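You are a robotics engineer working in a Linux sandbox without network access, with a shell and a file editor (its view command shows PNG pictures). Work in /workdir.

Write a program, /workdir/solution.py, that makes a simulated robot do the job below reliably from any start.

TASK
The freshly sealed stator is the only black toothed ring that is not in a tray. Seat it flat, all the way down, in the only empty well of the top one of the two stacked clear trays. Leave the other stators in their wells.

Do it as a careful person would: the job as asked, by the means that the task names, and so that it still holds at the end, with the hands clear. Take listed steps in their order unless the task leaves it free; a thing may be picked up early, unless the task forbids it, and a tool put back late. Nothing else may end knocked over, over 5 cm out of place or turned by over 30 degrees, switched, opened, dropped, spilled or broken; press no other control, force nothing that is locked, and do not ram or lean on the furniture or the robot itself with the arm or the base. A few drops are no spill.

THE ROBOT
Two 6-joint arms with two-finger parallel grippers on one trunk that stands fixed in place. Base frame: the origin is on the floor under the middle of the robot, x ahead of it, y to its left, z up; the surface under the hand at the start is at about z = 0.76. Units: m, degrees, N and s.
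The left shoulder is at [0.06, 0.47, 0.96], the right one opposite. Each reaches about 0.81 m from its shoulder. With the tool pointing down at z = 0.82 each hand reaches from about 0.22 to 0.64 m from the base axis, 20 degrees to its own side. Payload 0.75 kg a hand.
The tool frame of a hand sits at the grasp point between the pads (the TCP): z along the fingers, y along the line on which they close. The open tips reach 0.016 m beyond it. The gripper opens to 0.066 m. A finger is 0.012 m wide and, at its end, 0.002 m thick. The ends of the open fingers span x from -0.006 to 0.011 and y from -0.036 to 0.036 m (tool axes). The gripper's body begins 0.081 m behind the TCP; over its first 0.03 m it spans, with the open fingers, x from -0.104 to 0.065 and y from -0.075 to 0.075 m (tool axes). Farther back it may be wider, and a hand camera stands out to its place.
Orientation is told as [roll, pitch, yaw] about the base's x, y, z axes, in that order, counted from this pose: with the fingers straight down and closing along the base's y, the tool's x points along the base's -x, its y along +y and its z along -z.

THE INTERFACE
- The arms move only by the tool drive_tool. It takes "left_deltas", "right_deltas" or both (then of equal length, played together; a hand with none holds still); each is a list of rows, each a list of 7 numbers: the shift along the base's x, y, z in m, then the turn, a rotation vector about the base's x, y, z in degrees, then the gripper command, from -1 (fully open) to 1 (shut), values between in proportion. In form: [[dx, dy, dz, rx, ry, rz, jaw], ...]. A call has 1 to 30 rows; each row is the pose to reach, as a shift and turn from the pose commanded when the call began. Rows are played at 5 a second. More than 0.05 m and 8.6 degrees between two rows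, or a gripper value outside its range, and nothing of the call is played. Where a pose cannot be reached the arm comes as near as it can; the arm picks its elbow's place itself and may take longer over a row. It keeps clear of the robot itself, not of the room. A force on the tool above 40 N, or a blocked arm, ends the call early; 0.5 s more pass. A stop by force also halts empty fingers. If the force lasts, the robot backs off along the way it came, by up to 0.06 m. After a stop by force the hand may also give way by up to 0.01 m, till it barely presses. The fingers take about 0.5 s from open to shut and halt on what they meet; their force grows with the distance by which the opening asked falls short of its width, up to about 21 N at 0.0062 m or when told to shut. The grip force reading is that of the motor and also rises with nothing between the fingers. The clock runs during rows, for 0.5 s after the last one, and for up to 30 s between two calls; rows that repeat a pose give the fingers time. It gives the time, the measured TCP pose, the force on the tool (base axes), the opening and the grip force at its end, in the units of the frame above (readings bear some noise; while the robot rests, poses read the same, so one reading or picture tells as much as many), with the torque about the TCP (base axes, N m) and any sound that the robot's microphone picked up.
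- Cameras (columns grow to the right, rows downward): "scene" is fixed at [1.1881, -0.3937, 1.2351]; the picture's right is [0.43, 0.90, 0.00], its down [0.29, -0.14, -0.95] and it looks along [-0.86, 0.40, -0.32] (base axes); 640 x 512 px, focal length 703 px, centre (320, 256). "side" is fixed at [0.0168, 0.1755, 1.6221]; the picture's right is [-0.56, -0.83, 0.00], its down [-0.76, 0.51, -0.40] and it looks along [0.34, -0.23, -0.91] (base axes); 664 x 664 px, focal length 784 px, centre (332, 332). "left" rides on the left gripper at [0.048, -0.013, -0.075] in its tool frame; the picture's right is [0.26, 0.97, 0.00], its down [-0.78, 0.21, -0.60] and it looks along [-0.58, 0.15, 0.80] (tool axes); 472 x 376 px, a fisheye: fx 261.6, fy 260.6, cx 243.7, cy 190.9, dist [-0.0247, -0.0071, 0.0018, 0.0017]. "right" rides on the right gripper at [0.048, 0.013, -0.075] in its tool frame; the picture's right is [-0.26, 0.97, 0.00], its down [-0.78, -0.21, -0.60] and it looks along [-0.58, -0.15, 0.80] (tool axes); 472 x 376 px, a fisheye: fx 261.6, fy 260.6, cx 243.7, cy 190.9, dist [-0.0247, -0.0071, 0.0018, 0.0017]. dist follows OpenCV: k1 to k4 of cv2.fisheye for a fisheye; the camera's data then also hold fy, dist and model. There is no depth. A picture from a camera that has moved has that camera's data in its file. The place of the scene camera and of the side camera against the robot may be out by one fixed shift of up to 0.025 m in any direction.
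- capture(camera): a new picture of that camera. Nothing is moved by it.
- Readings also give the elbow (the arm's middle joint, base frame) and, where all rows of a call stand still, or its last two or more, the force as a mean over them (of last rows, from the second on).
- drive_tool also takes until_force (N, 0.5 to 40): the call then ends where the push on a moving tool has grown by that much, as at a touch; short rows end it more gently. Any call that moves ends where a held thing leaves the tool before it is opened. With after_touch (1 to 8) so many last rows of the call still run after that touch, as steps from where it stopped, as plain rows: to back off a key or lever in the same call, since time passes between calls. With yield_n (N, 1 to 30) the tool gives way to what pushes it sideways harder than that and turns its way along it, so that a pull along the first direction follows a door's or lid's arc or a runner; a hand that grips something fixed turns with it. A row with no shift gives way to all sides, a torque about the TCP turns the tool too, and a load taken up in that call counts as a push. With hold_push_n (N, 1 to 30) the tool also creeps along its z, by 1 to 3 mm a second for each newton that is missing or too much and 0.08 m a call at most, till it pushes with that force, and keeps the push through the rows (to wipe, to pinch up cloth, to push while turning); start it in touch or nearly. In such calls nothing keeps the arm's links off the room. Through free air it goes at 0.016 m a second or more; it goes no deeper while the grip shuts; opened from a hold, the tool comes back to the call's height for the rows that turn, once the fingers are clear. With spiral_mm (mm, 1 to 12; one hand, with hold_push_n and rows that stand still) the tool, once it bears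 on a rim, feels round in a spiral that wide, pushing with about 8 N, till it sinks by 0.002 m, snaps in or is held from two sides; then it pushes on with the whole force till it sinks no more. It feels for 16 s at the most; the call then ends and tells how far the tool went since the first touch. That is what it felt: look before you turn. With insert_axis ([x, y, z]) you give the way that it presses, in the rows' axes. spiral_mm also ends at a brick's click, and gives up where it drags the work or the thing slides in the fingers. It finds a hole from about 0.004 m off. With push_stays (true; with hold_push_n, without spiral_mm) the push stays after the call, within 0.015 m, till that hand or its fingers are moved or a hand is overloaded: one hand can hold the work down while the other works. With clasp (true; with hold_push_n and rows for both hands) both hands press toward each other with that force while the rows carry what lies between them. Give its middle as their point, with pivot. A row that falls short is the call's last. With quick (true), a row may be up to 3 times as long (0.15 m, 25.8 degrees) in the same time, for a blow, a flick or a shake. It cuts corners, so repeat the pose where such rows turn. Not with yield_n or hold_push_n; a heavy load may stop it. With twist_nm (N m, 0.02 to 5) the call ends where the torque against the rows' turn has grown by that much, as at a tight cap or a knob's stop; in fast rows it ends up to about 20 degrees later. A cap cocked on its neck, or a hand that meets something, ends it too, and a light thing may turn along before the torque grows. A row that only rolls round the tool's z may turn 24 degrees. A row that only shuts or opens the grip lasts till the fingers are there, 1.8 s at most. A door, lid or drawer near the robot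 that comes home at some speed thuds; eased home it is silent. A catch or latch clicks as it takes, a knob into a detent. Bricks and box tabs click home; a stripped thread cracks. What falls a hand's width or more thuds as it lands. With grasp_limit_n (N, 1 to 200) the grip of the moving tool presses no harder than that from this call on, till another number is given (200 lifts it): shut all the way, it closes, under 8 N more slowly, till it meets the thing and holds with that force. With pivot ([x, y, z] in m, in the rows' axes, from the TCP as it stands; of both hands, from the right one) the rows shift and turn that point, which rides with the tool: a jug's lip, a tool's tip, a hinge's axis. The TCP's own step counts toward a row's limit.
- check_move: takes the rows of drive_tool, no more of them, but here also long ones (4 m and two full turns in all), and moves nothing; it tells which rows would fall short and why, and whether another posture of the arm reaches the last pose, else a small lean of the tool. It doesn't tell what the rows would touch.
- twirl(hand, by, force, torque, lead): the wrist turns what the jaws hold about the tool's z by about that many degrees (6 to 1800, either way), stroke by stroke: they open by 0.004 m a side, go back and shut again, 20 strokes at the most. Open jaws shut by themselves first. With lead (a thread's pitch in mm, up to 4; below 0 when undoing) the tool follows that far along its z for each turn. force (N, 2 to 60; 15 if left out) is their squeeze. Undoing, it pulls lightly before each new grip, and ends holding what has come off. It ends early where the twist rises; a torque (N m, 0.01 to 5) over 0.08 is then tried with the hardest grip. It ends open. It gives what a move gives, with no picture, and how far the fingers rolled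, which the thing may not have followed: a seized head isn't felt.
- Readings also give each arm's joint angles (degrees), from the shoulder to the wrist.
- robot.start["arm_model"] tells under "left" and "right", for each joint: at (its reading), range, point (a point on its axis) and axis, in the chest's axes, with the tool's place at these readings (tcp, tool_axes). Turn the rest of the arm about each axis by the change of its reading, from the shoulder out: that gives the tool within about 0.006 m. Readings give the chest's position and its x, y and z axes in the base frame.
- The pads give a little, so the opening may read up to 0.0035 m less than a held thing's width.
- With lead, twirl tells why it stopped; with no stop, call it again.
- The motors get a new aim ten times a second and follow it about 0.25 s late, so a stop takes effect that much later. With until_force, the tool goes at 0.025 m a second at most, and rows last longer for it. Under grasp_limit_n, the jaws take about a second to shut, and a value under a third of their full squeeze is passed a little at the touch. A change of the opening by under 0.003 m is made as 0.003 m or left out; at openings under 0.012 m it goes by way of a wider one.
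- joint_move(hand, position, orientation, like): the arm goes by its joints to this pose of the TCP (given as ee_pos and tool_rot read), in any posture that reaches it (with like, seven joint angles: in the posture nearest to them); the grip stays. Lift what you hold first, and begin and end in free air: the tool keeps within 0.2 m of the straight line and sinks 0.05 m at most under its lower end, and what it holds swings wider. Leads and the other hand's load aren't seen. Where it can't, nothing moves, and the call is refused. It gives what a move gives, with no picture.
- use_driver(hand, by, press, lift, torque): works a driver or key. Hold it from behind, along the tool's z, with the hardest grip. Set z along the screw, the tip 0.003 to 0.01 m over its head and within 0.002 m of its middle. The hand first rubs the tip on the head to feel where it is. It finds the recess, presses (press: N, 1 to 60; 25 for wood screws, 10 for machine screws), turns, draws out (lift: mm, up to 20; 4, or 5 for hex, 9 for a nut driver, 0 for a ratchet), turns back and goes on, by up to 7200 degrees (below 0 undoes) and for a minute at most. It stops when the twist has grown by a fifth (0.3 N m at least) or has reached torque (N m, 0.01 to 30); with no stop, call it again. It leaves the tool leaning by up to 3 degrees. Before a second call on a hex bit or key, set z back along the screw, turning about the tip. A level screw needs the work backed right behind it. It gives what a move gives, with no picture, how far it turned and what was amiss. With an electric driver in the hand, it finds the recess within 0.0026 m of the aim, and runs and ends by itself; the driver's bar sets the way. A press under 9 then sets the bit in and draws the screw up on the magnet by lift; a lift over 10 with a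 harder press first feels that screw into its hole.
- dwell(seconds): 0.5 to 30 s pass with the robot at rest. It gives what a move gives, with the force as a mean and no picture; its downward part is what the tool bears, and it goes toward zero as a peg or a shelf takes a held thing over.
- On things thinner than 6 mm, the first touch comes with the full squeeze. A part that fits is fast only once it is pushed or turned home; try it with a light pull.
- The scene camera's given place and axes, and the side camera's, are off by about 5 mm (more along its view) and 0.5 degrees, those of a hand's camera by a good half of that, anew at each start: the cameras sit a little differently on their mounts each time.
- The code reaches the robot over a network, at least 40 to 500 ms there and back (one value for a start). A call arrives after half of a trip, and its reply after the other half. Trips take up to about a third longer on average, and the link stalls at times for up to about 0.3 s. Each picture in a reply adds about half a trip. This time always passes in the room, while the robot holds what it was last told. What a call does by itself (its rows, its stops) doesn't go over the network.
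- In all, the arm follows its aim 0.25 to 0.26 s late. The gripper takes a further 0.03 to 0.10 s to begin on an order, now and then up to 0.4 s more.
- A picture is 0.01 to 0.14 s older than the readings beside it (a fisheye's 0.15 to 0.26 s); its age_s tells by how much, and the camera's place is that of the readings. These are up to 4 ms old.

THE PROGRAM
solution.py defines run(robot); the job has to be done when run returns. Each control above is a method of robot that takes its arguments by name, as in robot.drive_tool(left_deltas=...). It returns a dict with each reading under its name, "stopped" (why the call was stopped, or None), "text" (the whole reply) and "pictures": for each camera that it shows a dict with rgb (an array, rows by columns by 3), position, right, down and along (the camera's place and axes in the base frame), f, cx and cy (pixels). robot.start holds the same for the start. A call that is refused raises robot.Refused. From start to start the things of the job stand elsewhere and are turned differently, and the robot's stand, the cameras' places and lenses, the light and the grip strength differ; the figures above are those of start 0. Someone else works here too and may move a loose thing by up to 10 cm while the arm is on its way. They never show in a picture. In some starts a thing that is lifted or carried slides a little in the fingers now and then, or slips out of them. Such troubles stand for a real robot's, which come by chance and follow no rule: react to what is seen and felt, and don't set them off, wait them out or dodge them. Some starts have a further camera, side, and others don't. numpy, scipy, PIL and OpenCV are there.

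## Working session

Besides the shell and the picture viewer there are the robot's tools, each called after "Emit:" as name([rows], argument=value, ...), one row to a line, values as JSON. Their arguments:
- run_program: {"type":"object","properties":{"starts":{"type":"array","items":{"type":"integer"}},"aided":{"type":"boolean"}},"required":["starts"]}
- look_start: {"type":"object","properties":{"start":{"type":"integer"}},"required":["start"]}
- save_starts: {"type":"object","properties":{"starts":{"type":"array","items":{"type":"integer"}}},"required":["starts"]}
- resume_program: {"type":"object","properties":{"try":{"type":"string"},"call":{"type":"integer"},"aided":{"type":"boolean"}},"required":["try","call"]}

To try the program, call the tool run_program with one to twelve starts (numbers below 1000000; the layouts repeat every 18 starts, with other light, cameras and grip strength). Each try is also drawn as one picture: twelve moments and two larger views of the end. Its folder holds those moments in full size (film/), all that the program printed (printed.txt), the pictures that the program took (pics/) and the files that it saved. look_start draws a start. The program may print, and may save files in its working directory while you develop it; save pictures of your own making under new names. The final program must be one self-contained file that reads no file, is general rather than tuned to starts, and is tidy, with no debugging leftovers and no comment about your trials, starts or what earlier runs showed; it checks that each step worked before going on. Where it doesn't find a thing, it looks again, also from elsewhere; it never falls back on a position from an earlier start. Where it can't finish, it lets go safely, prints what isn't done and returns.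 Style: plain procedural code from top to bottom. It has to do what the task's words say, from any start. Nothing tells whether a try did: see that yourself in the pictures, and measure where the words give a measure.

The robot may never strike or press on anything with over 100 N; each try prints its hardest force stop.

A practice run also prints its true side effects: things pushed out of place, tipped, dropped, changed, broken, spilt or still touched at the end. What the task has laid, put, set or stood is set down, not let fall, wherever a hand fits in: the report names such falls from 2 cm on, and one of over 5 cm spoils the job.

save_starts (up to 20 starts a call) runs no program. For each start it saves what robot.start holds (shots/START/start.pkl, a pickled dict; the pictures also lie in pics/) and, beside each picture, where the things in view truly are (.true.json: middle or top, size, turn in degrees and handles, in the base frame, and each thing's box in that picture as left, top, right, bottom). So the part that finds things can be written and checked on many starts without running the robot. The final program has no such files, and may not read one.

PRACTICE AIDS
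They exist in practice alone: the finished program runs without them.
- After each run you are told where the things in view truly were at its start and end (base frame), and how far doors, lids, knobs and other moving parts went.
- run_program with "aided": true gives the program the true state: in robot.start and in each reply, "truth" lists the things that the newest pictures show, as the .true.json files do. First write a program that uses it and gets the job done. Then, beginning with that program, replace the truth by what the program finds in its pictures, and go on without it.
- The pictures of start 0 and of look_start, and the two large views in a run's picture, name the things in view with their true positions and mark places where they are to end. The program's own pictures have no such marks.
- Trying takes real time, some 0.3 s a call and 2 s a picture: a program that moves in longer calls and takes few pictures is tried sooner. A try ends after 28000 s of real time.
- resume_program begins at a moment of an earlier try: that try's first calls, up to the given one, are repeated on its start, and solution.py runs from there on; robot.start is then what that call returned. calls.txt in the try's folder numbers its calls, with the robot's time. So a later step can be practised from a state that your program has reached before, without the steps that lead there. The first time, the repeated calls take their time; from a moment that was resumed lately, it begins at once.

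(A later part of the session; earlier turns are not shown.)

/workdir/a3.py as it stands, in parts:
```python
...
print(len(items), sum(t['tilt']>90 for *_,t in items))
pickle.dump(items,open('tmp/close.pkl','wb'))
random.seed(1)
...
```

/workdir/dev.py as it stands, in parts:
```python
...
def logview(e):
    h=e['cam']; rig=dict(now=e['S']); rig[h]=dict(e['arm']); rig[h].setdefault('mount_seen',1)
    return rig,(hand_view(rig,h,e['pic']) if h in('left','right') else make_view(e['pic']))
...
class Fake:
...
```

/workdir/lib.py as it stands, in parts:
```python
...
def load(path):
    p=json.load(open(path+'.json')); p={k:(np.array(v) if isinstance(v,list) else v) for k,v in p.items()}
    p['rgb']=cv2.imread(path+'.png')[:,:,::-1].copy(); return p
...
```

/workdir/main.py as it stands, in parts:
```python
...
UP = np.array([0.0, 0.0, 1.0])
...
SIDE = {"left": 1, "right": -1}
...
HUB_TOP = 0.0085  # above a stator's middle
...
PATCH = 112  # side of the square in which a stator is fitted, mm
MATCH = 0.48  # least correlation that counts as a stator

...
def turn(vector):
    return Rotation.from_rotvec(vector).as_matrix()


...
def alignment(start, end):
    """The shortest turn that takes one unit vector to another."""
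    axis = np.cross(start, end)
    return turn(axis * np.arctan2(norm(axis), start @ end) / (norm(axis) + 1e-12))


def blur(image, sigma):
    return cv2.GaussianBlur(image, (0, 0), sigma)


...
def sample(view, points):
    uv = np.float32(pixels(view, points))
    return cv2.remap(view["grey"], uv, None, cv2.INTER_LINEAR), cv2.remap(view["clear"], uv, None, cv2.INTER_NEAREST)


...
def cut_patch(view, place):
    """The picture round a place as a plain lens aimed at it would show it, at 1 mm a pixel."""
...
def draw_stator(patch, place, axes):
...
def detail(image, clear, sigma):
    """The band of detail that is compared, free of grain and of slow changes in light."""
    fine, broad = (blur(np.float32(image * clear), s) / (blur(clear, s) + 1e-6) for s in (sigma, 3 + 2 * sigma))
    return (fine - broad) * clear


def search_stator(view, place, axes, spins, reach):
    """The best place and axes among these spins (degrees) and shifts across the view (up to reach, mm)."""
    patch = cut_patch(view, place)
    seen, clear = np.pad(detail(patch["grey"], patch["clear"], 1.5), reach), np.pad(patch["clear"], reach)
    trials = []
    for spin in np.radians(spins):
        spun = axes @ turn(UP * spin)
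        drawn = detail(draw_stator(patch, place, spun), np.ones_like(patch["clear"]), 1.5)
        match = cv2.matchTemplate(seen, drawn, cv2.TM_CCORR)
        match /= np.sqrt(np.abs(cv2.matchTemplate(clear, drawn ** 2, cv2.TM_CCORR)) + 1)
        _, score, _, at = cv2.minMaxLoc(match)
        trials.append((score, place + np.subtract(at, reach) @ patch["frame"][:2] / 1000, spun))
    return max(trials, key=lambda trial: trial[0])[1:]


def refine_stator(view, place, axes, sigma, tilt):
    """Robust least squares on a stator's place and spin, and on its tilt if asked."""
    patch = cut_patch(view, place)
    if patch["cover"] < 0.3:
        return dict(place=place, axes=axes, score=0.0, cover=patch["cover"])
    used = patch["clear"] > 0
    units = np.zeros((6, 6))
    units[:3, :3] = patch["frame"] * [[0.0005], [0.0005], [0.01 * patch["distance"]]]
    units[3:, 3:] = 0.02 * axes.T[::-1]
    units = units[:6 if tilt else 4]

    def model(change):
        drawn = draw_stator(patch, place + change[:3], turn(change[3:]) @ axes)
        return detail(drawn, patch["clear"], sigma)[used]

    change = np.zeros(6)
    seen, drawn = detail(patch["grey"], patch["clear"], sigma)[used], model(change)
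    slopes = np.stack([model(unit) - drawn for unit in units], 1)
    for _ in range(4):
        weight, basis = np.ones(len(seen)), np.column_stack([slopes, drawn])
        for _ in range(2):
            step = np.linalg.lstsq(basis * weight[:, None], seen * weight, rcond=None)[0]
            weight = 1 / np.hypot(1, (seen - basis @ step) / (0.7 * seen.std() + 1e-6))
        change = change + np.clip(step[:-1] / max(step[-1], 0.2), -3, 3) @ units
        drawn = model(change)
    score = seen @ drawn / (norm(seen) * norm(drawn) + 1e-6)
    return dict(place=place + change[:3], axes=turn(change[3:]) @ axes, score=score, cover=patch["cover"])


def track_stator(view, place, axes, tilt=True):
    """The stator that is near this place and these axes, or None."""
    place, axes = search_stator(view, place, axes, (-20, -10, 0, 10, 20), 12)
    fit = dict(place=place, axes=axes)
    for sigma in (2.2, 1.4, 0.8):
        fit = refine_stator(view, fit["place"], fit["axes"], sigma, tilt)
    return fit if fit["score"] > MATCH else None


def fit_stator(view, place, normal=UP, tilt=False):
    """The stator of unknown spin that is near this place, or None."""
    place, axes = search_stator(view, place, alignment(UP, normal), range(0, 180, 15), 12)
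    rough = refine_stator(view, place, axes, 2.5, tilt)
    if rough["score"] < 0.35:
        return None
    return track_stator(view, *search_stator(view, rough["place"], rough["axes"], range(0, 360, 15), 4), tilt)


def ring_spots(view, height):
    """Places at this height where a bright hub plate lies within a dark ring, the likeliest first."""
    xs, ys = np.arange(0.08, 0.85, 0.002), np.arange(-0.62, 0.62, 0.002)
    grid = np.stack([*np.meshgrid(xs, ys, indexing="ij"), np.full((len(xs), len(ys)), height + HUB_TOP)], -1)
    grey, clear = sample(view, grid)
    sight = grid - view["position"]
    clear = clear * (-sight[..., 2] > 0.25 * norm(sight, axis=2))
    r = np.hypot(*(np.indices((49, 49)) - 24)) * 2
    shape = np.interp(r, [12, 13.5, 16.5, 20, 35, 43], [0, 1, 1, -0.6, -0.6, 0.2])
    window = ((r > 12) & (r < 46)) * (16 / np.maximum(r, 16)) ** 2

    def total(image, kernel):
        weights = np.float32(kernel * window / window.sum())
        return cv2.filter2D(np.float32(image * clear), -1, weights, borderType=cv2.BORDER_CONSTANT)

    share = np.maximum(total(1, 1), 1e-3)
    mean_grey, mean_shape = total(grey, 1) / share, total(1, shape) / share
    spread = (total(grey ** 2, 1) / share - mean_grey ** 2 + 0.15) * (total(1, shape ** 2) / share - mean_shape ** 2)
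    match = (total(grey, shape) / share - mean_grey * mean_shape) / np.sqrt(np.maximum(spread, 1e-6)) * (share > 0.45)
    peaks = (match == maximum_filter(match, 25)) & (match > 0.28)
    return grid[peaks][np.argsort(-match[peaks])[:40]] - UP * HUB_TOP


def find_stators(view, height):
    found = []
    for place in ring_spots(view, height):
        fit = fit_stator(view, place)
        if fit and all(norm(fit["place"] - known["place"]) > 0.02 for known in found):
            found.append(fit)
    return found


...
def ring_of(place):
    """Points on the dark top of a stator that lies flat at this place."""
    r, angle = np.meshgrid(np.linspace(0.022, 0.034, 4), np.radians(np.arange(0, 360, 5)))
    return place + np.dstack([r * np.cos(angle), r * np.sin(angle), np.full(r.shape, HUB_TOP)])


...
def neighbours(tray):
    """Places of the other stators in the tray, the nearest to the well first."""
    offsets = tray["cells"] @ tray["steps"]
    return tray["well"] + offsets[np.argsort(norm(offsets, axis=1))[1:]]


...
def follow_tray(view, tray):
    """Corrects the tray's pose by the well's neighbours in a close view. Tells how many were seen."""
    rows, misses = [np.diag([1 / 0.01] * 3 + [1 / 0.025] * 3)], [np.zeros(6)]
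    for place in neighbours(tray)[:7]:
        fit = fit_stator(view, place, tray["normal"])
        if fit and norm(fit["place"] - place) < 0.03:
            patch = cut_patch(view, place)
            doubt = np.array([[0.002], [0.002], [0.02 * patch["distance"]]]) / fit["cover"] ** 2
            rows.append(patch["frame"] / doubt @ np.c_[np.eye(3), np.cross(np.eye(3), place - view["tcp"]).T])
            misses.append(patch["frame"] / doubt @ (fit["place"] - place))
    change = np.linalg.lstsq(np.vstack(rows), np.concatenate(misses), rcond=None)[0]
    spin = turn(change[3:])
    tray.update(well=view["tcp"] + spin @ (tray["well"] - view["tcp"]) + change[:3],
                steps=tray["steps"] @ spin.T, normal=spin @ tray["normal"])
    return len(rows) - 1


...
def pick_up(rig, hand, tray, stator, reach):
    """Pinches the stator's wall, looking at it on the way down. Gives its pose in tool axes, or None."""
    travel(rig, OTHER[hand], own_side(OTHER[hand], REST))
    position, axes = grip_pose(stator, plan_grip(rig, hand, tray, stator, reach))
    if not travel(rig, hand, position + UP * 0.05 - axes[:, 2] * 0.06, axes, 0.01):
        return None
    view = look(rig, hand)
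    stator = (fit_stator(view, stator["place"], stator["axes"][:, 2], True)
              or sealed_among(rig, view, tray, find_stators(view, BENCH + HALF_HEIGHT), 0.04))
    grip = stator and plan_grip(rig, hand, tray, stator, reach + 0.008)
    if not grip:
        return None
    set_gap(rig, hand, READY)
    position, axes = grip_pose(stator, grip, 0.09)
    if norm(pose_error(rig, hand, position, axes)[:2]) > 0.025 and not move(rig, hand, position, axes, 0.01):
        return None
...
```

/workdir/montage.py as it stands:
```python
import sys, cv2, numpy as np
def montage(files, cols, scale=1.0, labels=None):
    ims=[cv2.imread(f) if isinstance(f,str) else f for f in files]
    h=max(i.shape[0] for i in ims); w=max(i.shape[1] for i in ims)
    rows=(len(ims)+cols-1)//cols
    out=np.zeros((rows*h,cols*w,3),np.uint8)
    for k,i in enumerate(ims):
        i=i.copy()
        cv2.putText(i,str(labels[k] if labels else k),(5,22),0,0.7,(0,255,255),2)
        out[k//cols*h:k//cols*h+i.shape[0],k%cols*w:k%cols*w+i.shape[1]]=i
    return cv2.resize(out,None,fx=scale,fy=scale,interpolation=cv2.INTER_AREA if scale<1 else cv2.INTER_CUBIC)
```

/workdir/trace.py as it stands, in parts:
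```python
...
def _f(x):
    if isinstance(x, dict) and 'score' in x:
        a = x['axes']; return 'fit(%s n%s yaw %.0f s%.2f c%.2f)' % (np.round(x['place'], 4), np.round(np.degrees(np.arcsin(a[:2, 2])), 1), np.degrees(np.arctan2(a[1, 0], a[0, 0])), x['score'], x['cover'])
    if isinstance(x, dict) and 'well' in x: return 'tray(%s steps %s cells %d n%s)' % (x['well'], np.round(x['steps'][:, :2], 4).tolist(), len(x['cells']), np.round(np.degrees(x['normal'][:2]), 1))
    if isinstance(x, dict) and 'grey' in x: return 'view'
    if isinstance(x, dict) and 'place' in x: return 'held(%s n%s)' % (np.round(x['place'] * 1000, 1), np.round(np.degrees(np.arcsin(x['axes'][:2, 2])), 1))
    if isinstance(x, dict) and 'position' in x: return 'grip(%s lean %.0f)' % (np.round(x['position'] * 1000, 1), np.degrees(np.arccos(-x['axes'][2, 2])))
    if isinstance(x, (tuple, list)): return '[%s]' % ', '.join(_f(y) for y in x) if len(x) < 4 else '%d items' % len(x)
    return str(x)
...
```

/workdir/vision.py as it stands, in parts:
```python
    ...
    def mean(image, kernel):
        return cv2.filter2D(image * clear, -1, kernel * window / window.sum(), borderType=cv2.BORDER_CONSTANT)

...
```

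View /workdir/tmp/m.png

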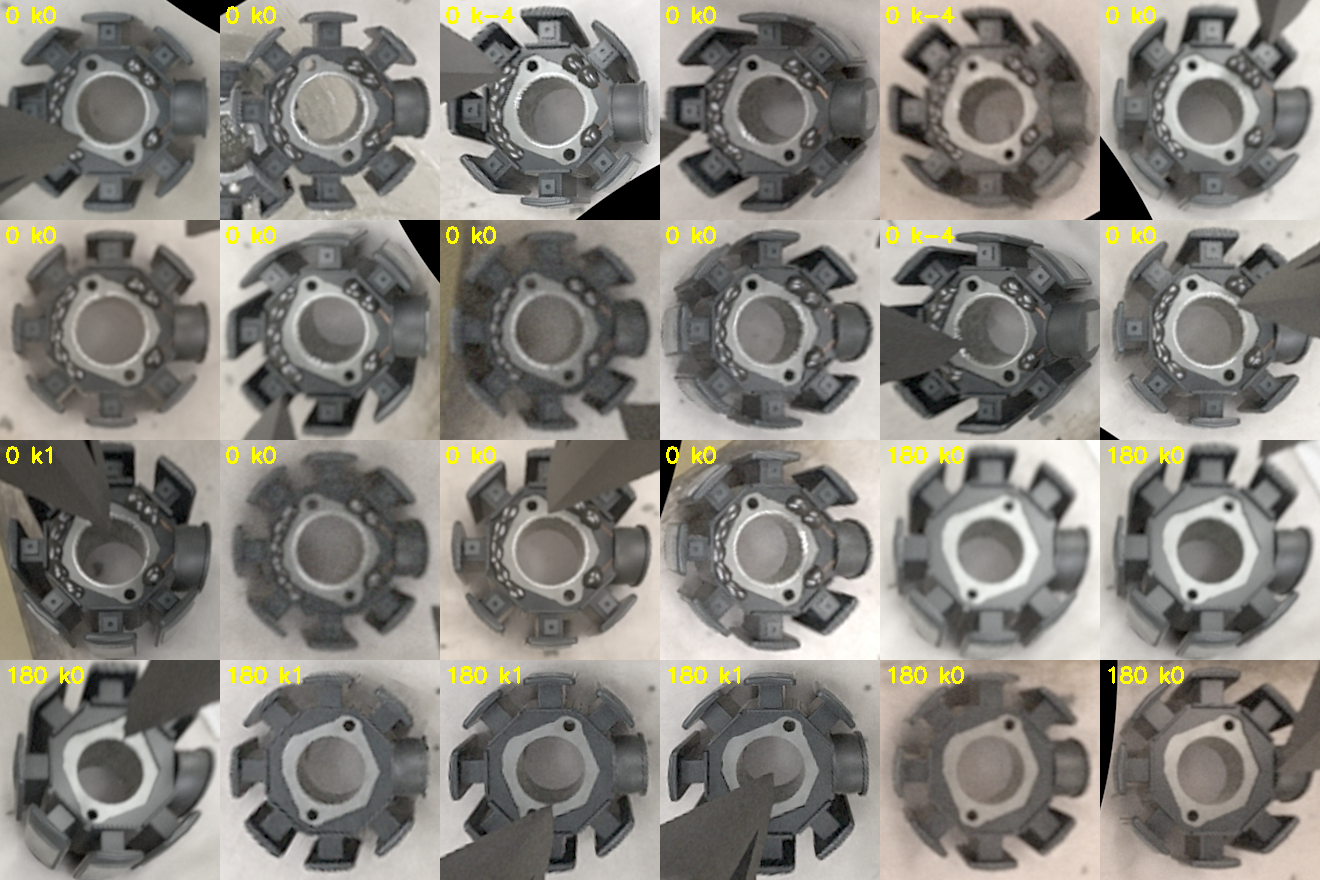

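```bash
cd /workdir; cat > a4.py <<'EOF'
from dev import *
items=pickle.load(open('tmp/close.pkl','rb'))
def beads(view, stator, u0=0.0205,u1=0.0225,vv=0.0045):
    u,v=np.meshgrid(np.linspace(u0,u1,5),np.linspace(-vv,vv,19))
    out=[]
    for pole in range(8):
        P=stator['place']+np.dstack([u,v,0*u+HUB_TOP])@(stator['axes']@turn(UP*pole*np.pi/4)).T
        g,c=sample(view,P)
        if c.min()>0:
            line=blur(g,1.0); line=line-line.mean(0)
            out.append(line.std()/g.mean())
    return np.array(out)
def chir(view, f):
    patch=cut_patch(view,f['place']); used=patch['clear']>0
    seen=detail(patch['grey'],patch['clear'],0.8)[used]; S=np.zeros((2,8))
    for m in (0,1):
        for k in range(8):
            d=detail(draw_stator(patch,f['place'],f['axes']@turn(UP*k*np.pi/4)@np.diag([1,1-2*m,1])),patch['clear'],0.8)[used]
            S[m,k]=seen@d/norm(seen)/norm(d)
    return S
R=[]
for n,i,e,t in items:
    rig,v=logview(e); f=e['fits'][-1]
    b=beads(v,f); S=chir(v,f)
    R.append((n,i,t['tilt']>90,norm(f['place']-v['position']),f['cover'],len(b),np.median(b),np.percentile(b,70),S[0].max()-S[1].max()))
for lo,hi in ((0,0.115),(0.115,0.14),(0.14,0.17),(0.17,0.3)):
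    for fl in (False,True):
        A=np.array([r[3:] for r in R if r[2]==fl and lo<=r[3]<hi])
        if len(A): print(lo,hi,fl,len(A),'med',np.percentile(A[:,3],[0,5,50,100]).round(3),'p70',np.percentile(A[:,4],[0,5,50,100]).round(3),'chir',np.percentile(A[:,5],[0,5,25,50,100]).round(3))
EOF
time python3 a4.py
```

```text
0 0.115 False 70 med [0.032 0.058 0.137 0.233] p70 [0.081 0.088 0.172 0.259] chir [-0.006  0.004  0.008  0.015  0.036]
0 0.115 True 3 med [0.016 0.016 0.021 0.056] p70 [0.032 0.033 0.037 0.109] chir [-0.027 -0.026 -0.022 -0.017 -0.001]
0.115 0.14 False 69 med [0.081 0.093 0.138 0.196] p70 [0.101 0.114 0.166 0.226] chir [-0.011  0.009  0.016  0.021  0.036]
0.115 0.14 True 3 med [0.018 0.019 0.025 0.033] p70 [0.033 0.034 0.046 0.047] chir [-0.033 -0.032 -0.029 -0.026 -0.025]
0.14 0.17 False 57 med [0.093 0.101 0.136 0.19 ] p70 [0.114 0.123 0.159 0.202] chir [0.006 0.009 0.013 0.017 0.035]
0.14 0.17 True 3 med [0.017 0.018 0.024 0.032] p70 [0.045 0.046 0.049 0.068] chir [-0.032 -0.032 -0.031 -0.03  -0.015]
0.17 0.3 False 71 med [0.079 0.084 0.112 0.152] p70 [0.084 0.094 0.127 0.169] chir [-0.002  0.002  0.011  0.014  0.031]
0.17 0.3 True 3 med [0.037 0.038 0.056 0.058] p70 [0.049 0.054 0.099 0.1  ] chir [-0.028 -0.027 -0.022 -0.017 -0.012]
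real	0m11.045s
user	0m10.826s
sys	0m0.402s
```

```bash
cd /workdir; cat > a5.py <<'EOF'
from dev import *
S=Fake(0).start
for h in SIDE:
    m=S['arm_model'][h]; print(h); 
    for k in m: print(' ',k,np.round(m[k],3).tolist())
from scipy.optimize import least_squares
def fk(m,q):
    spin,off=np.eye(3),np.zeros(3); pts=[]
    for i,a in zip((0,1,3,4,5,6),q):
        ax,p=np.array(m['axis'][i]),np.array(m['point'][i]); pts.append(spin@p+off)
        l=turn(ax*(a-np.radians(m['at'][i]))); spin,off=spin@l,off+spin@(p-l@p)
    return spin@m['tcp']+off+S['chest position'], spin@np.array(m['tool_axes']).T, np.array(pts)+S['chest position']
def ik(h,p,A):
    m=S['arm_model'][h]; q=np.radians(np.delete(m['at'],2)); p0,A0,_=fk(m,q); rv=Rotation.from_matrix(A@A0.T).as_rotvec()
    for s in np.linspace(0,1,12)[1:]:
        pp,AA=p0+(p-p0)*s,turn(rv*s)@A0
        def f(q): a,b,_=fk(m,q); return np.r_[a-pp,0.2*Rotation.from_matrix(b@AA.T).as_rotvec()]
        q=least_squares(f,q).x
    return np.degrees(q).round(0),norm(f(q)).round(4),fk(m,q)[2][2:5].round(2).tolist()
print(fk(S['arm_model']['left'],np.radians(np.delete(S['arm_model']['left']['at'],2)))[1])
for h in SIDE:
  for P in ([0.28,0.05,0.92],):
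    for roll in (0,90,-90,180):
        z=np.array([0,-SIDE[h],0.]); x=turn(z*np.radians(roll))@-UP; A=np.column_stack([x,np.cross(z,x),z])
        print(h,P,'x',x.round(0),ik(h,np.array(P),A))
EOF
python3 a5.py
```

```text
left
  at [50.56, 9.65, 0.0, 80.75, 0.13, 90.26, 50.48]
  range [[-175.0, 175.0], [-104.0, 70.0], [0.0, 0.0], [2.0, 178.0], [-175.0, 175.0], [-105.0, 126.0], [-175.0, 175.0]]
  point [[0.06, 0.47, -0.048], [0.06, 0.47, 0.0], [0.06, 0.47, 0.0], [0.129, 0.386, 0.286], [0.256, 0.231, 0.284], [0.32, 0.154, 0.284], [0.319, 0.155, 0.179]]
  axis [[0.0, 0.0, -1.0], [0.772, 0.635, 0.0], [0.0, 0.0, 0.0], [0.772, 0.635, 0.0], [-0.635, 0.772, 0.007], [0.772, 0.635, -0.002], [0.009, -0.008, 1.0]]Traceback (most recent call last):
  File "/workdir/a5.py", line 5, in <module>
    for k in m: print(' ',k,np.round(m[k],3).tolist())
                            ~~~~~~~~^^^^^^^^
    return _wrapfunc(a, 'round', decimals=decimals, out=out)
    return _wrapit(obj, method, *args, **kwds)
    result = getattr(arr, method)(*args, **kwds)
numpy._core._exceptions._UFuncOutputCastingError: Cannot cast ufunc 'multiply' output from dtype('float64') to dtype('bool') with casting rule 'same_kind'
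```

```bash
cd /workdir; sed -i "s/print(' ',k,np.round(m\[k\],3).tolist())/print(' ',k,m[k]) if k not in ('point','at','range') else None/" a5.py; python3 a5.py
```

```text
left
  axis [[0.0, 0.0, -1.0], [0.7723, 0.6352, 0.0], [0.0, 0.0, 0.0], [0.7723, 0.6352, 0.0], [-0.6352, 0.7723, 0.0069], [0.7723, 0.6352, -0.0023], [0.0091, -0.0075, 0.9999]]
  slides [False, False, False, False, False, False, False]
  tcp [0.3181, 0.1556, 0.084]
  tool_axes [[-1.0, 0.0007, 0.0083], [0.0008, 1.0, 0.0074], [-0.0083, 0.0075, -0.9999]]
right
  axis [[0.0, 0.0, 1.0], [-0.7909, 0.612, 0.0], [0.0, 0.0, 0.0], [-0.7909, 0.612, 0.0], [0.6095, 0.7877, 0.0897], [-0.7909, 0.6119, 0.0006], [-0.0094, -0.0112, -0.9999]]
  slides [False, False, False, False, False, False, False]
  tcp [0.3352, -0.1142, 0.0915]
  tool_axes [[-1.0, -0.0014, 0.0086], [-0.0015, 0.9999, -0.0112], [-0.0086, -0.0112, -0.9999]]
[[-1.      0.0008 -0.0083]
 [ 0.0007  1.      0.0075]
 [ 0.0083  0.0074 -0.9999]]
left [0.28, 0.05, 0.92] x [ 0.  0. -1.] (array([  45.,   28.,  129.,  133.,   74., -163.]), np.float64(0.0), [[0.2, 0.33, 1.2], [0.25, 0.28, 1.01], [0.28, 0.25, 0.92]])
left [0.28, 0.05, 0.92] x [ 1.  0. -0.] (array([ 45.,  28., 129., 133.,  74., 107.]), np.float64(0.0), [[0.2, 0.33, 1.2], [0.25, 0.28, 1.01], [0.28, 0.25, 0.92]])
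left [0.28, 0.05, 0.92] x [-1.  0. -0.] (array([ 45.,  28., 129., 133.,  74., -73.]), np.float64(0.0), [[0.2, 0.33, 1.2], [0.25, 0.28, 1.01], [0.28, 0.25, 0.92]])
left [0.28, 0.05, 0.92] x [0. 0. 1.] (array([ 45.,  28., 129., 133.,  74.,  17.]), np.float64(0.0), [[0.2, 0.33, 1.2], [0.25, 0.28, 1.01], [0.28, 0.25, 0.92]])
right [0.28, 0.05, 0.92] x [ 0.  0. -1.] (array([  56.,   35.,  111.,  140.,   63., -159.]), np.float64(0.0), [[0.19, -0.29, 1.17], [0.25, -0.2, 1.0], [0.28, -0.15, 0.92]])
right [0.28, 0.05, 0.92] x [-1.  0. -0.] (array([ 56.,  35., 111., 140.,  63., -69.]), np.float64(0.0), [[0.19, -0.29, 1.17], [0.25, -0.2, 1.0], [0.28, -0.15, 0.92]])
right [0.28, 0.05, 0.92] x [ 1.  0. -0.] (array([ 56.,  35., 111., 141.,  63., 111.]), np.float64(0.0), [[0.19, -0.29, 1.17], [0.25, -0.2, 1.0], [0.28, -0.15, 0.92]])
right [0.28, 0.05, 0.92] x [-0.  0.  1.] (array([ 56.,  35., 111., 141.,  63.,  21.]), np.float64(0.0), [[0.19, -0.29, 1.17], [0.25, -0.2, 1.0], [0.28, -0.15, 0.92]])
```

```bash
cd /workdir; cp main.py tmp/main_v2.py; python3 - <<'EOF'
s=open('main.py').read()
def rep(a,b):
    global s
    assert s.count(a)==1,(s.count(a),a)
    s=s.replace(a,b)
def between(a,b,new):
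    global s
    i=s.index(a); j=s.index(b,i); s=s[:i]+new+s[j:]
between('def search_stator','def refine_stator','''def spins(axes, degrees):
    return [axes @ turn(UP * angle) for angle in np.radians(degrees)]


def search_stator(view, place, choices, reach):
    """The best place and axes among these axes and the shifts across the view (up to reach, mm)."""
    patch = cut_patch(view, place)
    seen, clear = np.pad(detail(patch["grey"], patch["clear"], 1.5), reach), np.pad(patch["clear"], reach)
    trials = []
    for axes in choices:
        drawn = detail(draw_stator(patch, place, axes), np.ones_like(patch["clear"]), 1.5)
        match = cv2.matchTemplate(seen, drawn, cv2.TM_CCORR)
        match /= np.sqrt(np.abs(cv2.matchTemplate(clear, drawn ** 2, cv2.TM_CCORR)) + 1)
        _, score, _, at = cv2.minMaxLoc(match)
        trials.append((score, place + np.subtract(at, reach) @ patch["frame"][:2] / 1000, axes))
    return max(trials, key=lambda trial: trial[0])[1:]


''')
rep('search_stator(view, place, axes, (-20, -10, 0, 10, 20), 12)','search_stator(view, place, spins(axes, range(-20, 21, 10)), 12)')
between('def fit_stator','def ring_spots','''def fit_stator(view, place, normals=(UP,), tilt=False):
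    """The stator of unknown spin that is near this place and faces about one of these ways, or None."""
    choices = [axes for normal in normals for axes in spins(alignment(UP, normal), range(0, 180, 15))]
    rough = refine_stator(view, *search_stator(view, place, choices, 12), 2.5, tilt)
    if rough["score"] < 0.35:
        return None
    return track_stator(view, *search_stator(view, rough["place"], spins(rough["axes"], range(0, 360, 15)), 4), tilt)


''')
between('    peaks = (match ==','def find_stators','''    ring, around = (r > 20) & (r < 35), r > 41
    dark = total(grey, ring) * total(1, around) < DARK * total(grey, around) * total(1, ring)
    peaks = (match == maximum_filter(match, 25)) & (match > 0.28) & dark
    return grid[peaks][np.argsort(-match[peaks])[:40]] - UP * HUB_TOP


''')
rep("MATCH = 0.48 ","DARK = 10\nMATCH = 0.48 ")
rep('fit_stator(view, place, tray["normal"])','fit_stator(view, place, [tray["normal"]])')
rep('stator["axes"][:, 2], True)','[stator["axes"][:, 2]], True)')
open('main.py','w').write(s)
EOF
cat > far.py <<'EOF'
from dev import *
import glob,re
def vec(s): return np.array([float(x) for x in re.findall(r'-?\d+\.?\d*(?:e-?\d+)?',s)])
def far_views(pats):
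    out=[]
    for d in sorted(sum([glob.glob(f'runs/{p}*') for p in pats],[])):
        L=pickle.load(open(d+'/log.pkl','rb')); lines=open(d+'/trace.txt').read().splitlines()
        tray=None; trays={}; cur=None
        for l in lines:
            m=re.search(r'#(\d+) look',l)
            if m: cur=int(m.group(1)); trays[cur]=tray
            m=re.search(r'tray\(\[(.*?)\] steps (\[\[.*?\]\])',l)
            if m:
                st=np.c_[vec(m.group(2)).reshape(2,2),[0,0]]
                cells=np.round(np.array([[i*0.11,-j*0.12] for i in range(-1,3) for j in range(3)])@np.linalg.inv(st[:,:2]))
                tray=dict(well=vec(m.group(1)),steps=st,cells=cells,normal=UP,hand='right'); trays[cur]=tray
        for i,e in enumerate(L):
            first=e['tag']=='pick_up' and L[i-1]['tag']!='pick_up'
            if e['tag'] in('overlook','find_sealed') or first:
                t=[t for x in L[i:i+1]+L[i::-1] for t in x['truth'] or [] if 'sealed' in t['name']][0]
                out.append((d[5:],i,e,trays[i],t))
    return out
def offsight(v,p,c):
    s=(p-v['position'])/norm(p-v['position']); return norm(np.cross(np.array(c)-v['position'],s))
EOF
cat > a6.py <<'EOF'
from far import *
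import dev
V=far_views(['013','011_start6','010_start1'])
print(len(V))
R=[]
for n,i,e,tray,t in V:
    rig,v=logview(e)
    for hi,h in enumerate((0.773,0.825)):
        for rank,p in enumerate(ring_spots(v,h)):
            g,c=sample(v,ring_of(p)); P=p+(ring_of(p)-p)*[1,1,1]
            a=np.radians(np.arange(0,360,5)); g2,c2=sample(v,(p+np.c_[0.044*np.cos(a),0.044*np.sin(a),0*a+HUB_TOP])[None])
            ratio=g[c>0].mean()/g2[c2>0].mean() if c.any() and c2.any() else 9
            true=offsight(v,p,t['centre'])<0.03 and (t['centre'][2]>0.79)==bool(hi)
            other=offsight(v,p,t['centre'])<0.06 or min(offsight(v,p,q) for q in neighbours(tray))<0.07
            R.append((true,other,ratio,rank,t['tilt'],n,i,e['cam']))
T=np.array([r[2] for r in R if r[0]]); F=np.array([r[2] for r in R if not r[0] and not r[1]])
print(len(T),np.percentile(T,[0,50,90,95,99,100]).round(2),len(F),[(th,(F<th).sum()) for th in (0.7,0.75,0.8,0.85,0.9,1)])
print([(r[5],r[6],r[7],round(float(r[2]),2),r[3]) for r in R if r[0] and (r[2]>0.8 or 20<r[4]<160)])
EOF
time python3 a6.py
```

```text
131
113 [0.53 0.61 0.76 0.93 1.08 1.09] 3443 [(0.7, np.int64(3)), (0.75, np.int64(4)), (0.8, np.int64(24)), (0.85, np.int64(74)), (0.9, np.int64(190)), (1, np.int64(1823))]
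[('013_start1', 2, 'left', 1.04, 2), ('013_start1', 9, 'left', 1.04, 3), ('013_start1', 17, 'right', 0.63, 14), ('013_start1', 19, 'right', 0.65, 13), ('013_start1', 23, 'left', 1.04, 19), ('013_start1', 24, 'right', 0.71, 17), ('013_start1', 27, 'left', 1.08, 7), ('013_start1', 28, 'right', 0.66, 12), ('013_start1', 29, 'left', 1.09, 3), ('013_start1', 30, 'right', 0.78, 4), ('013_start17', 17, 'scene', 0.99, 2), ('013_start17', 19, 'left', 0.89, 15)]
real	0m28.666s
user	0m28.288s
sys	0m0.828s
```

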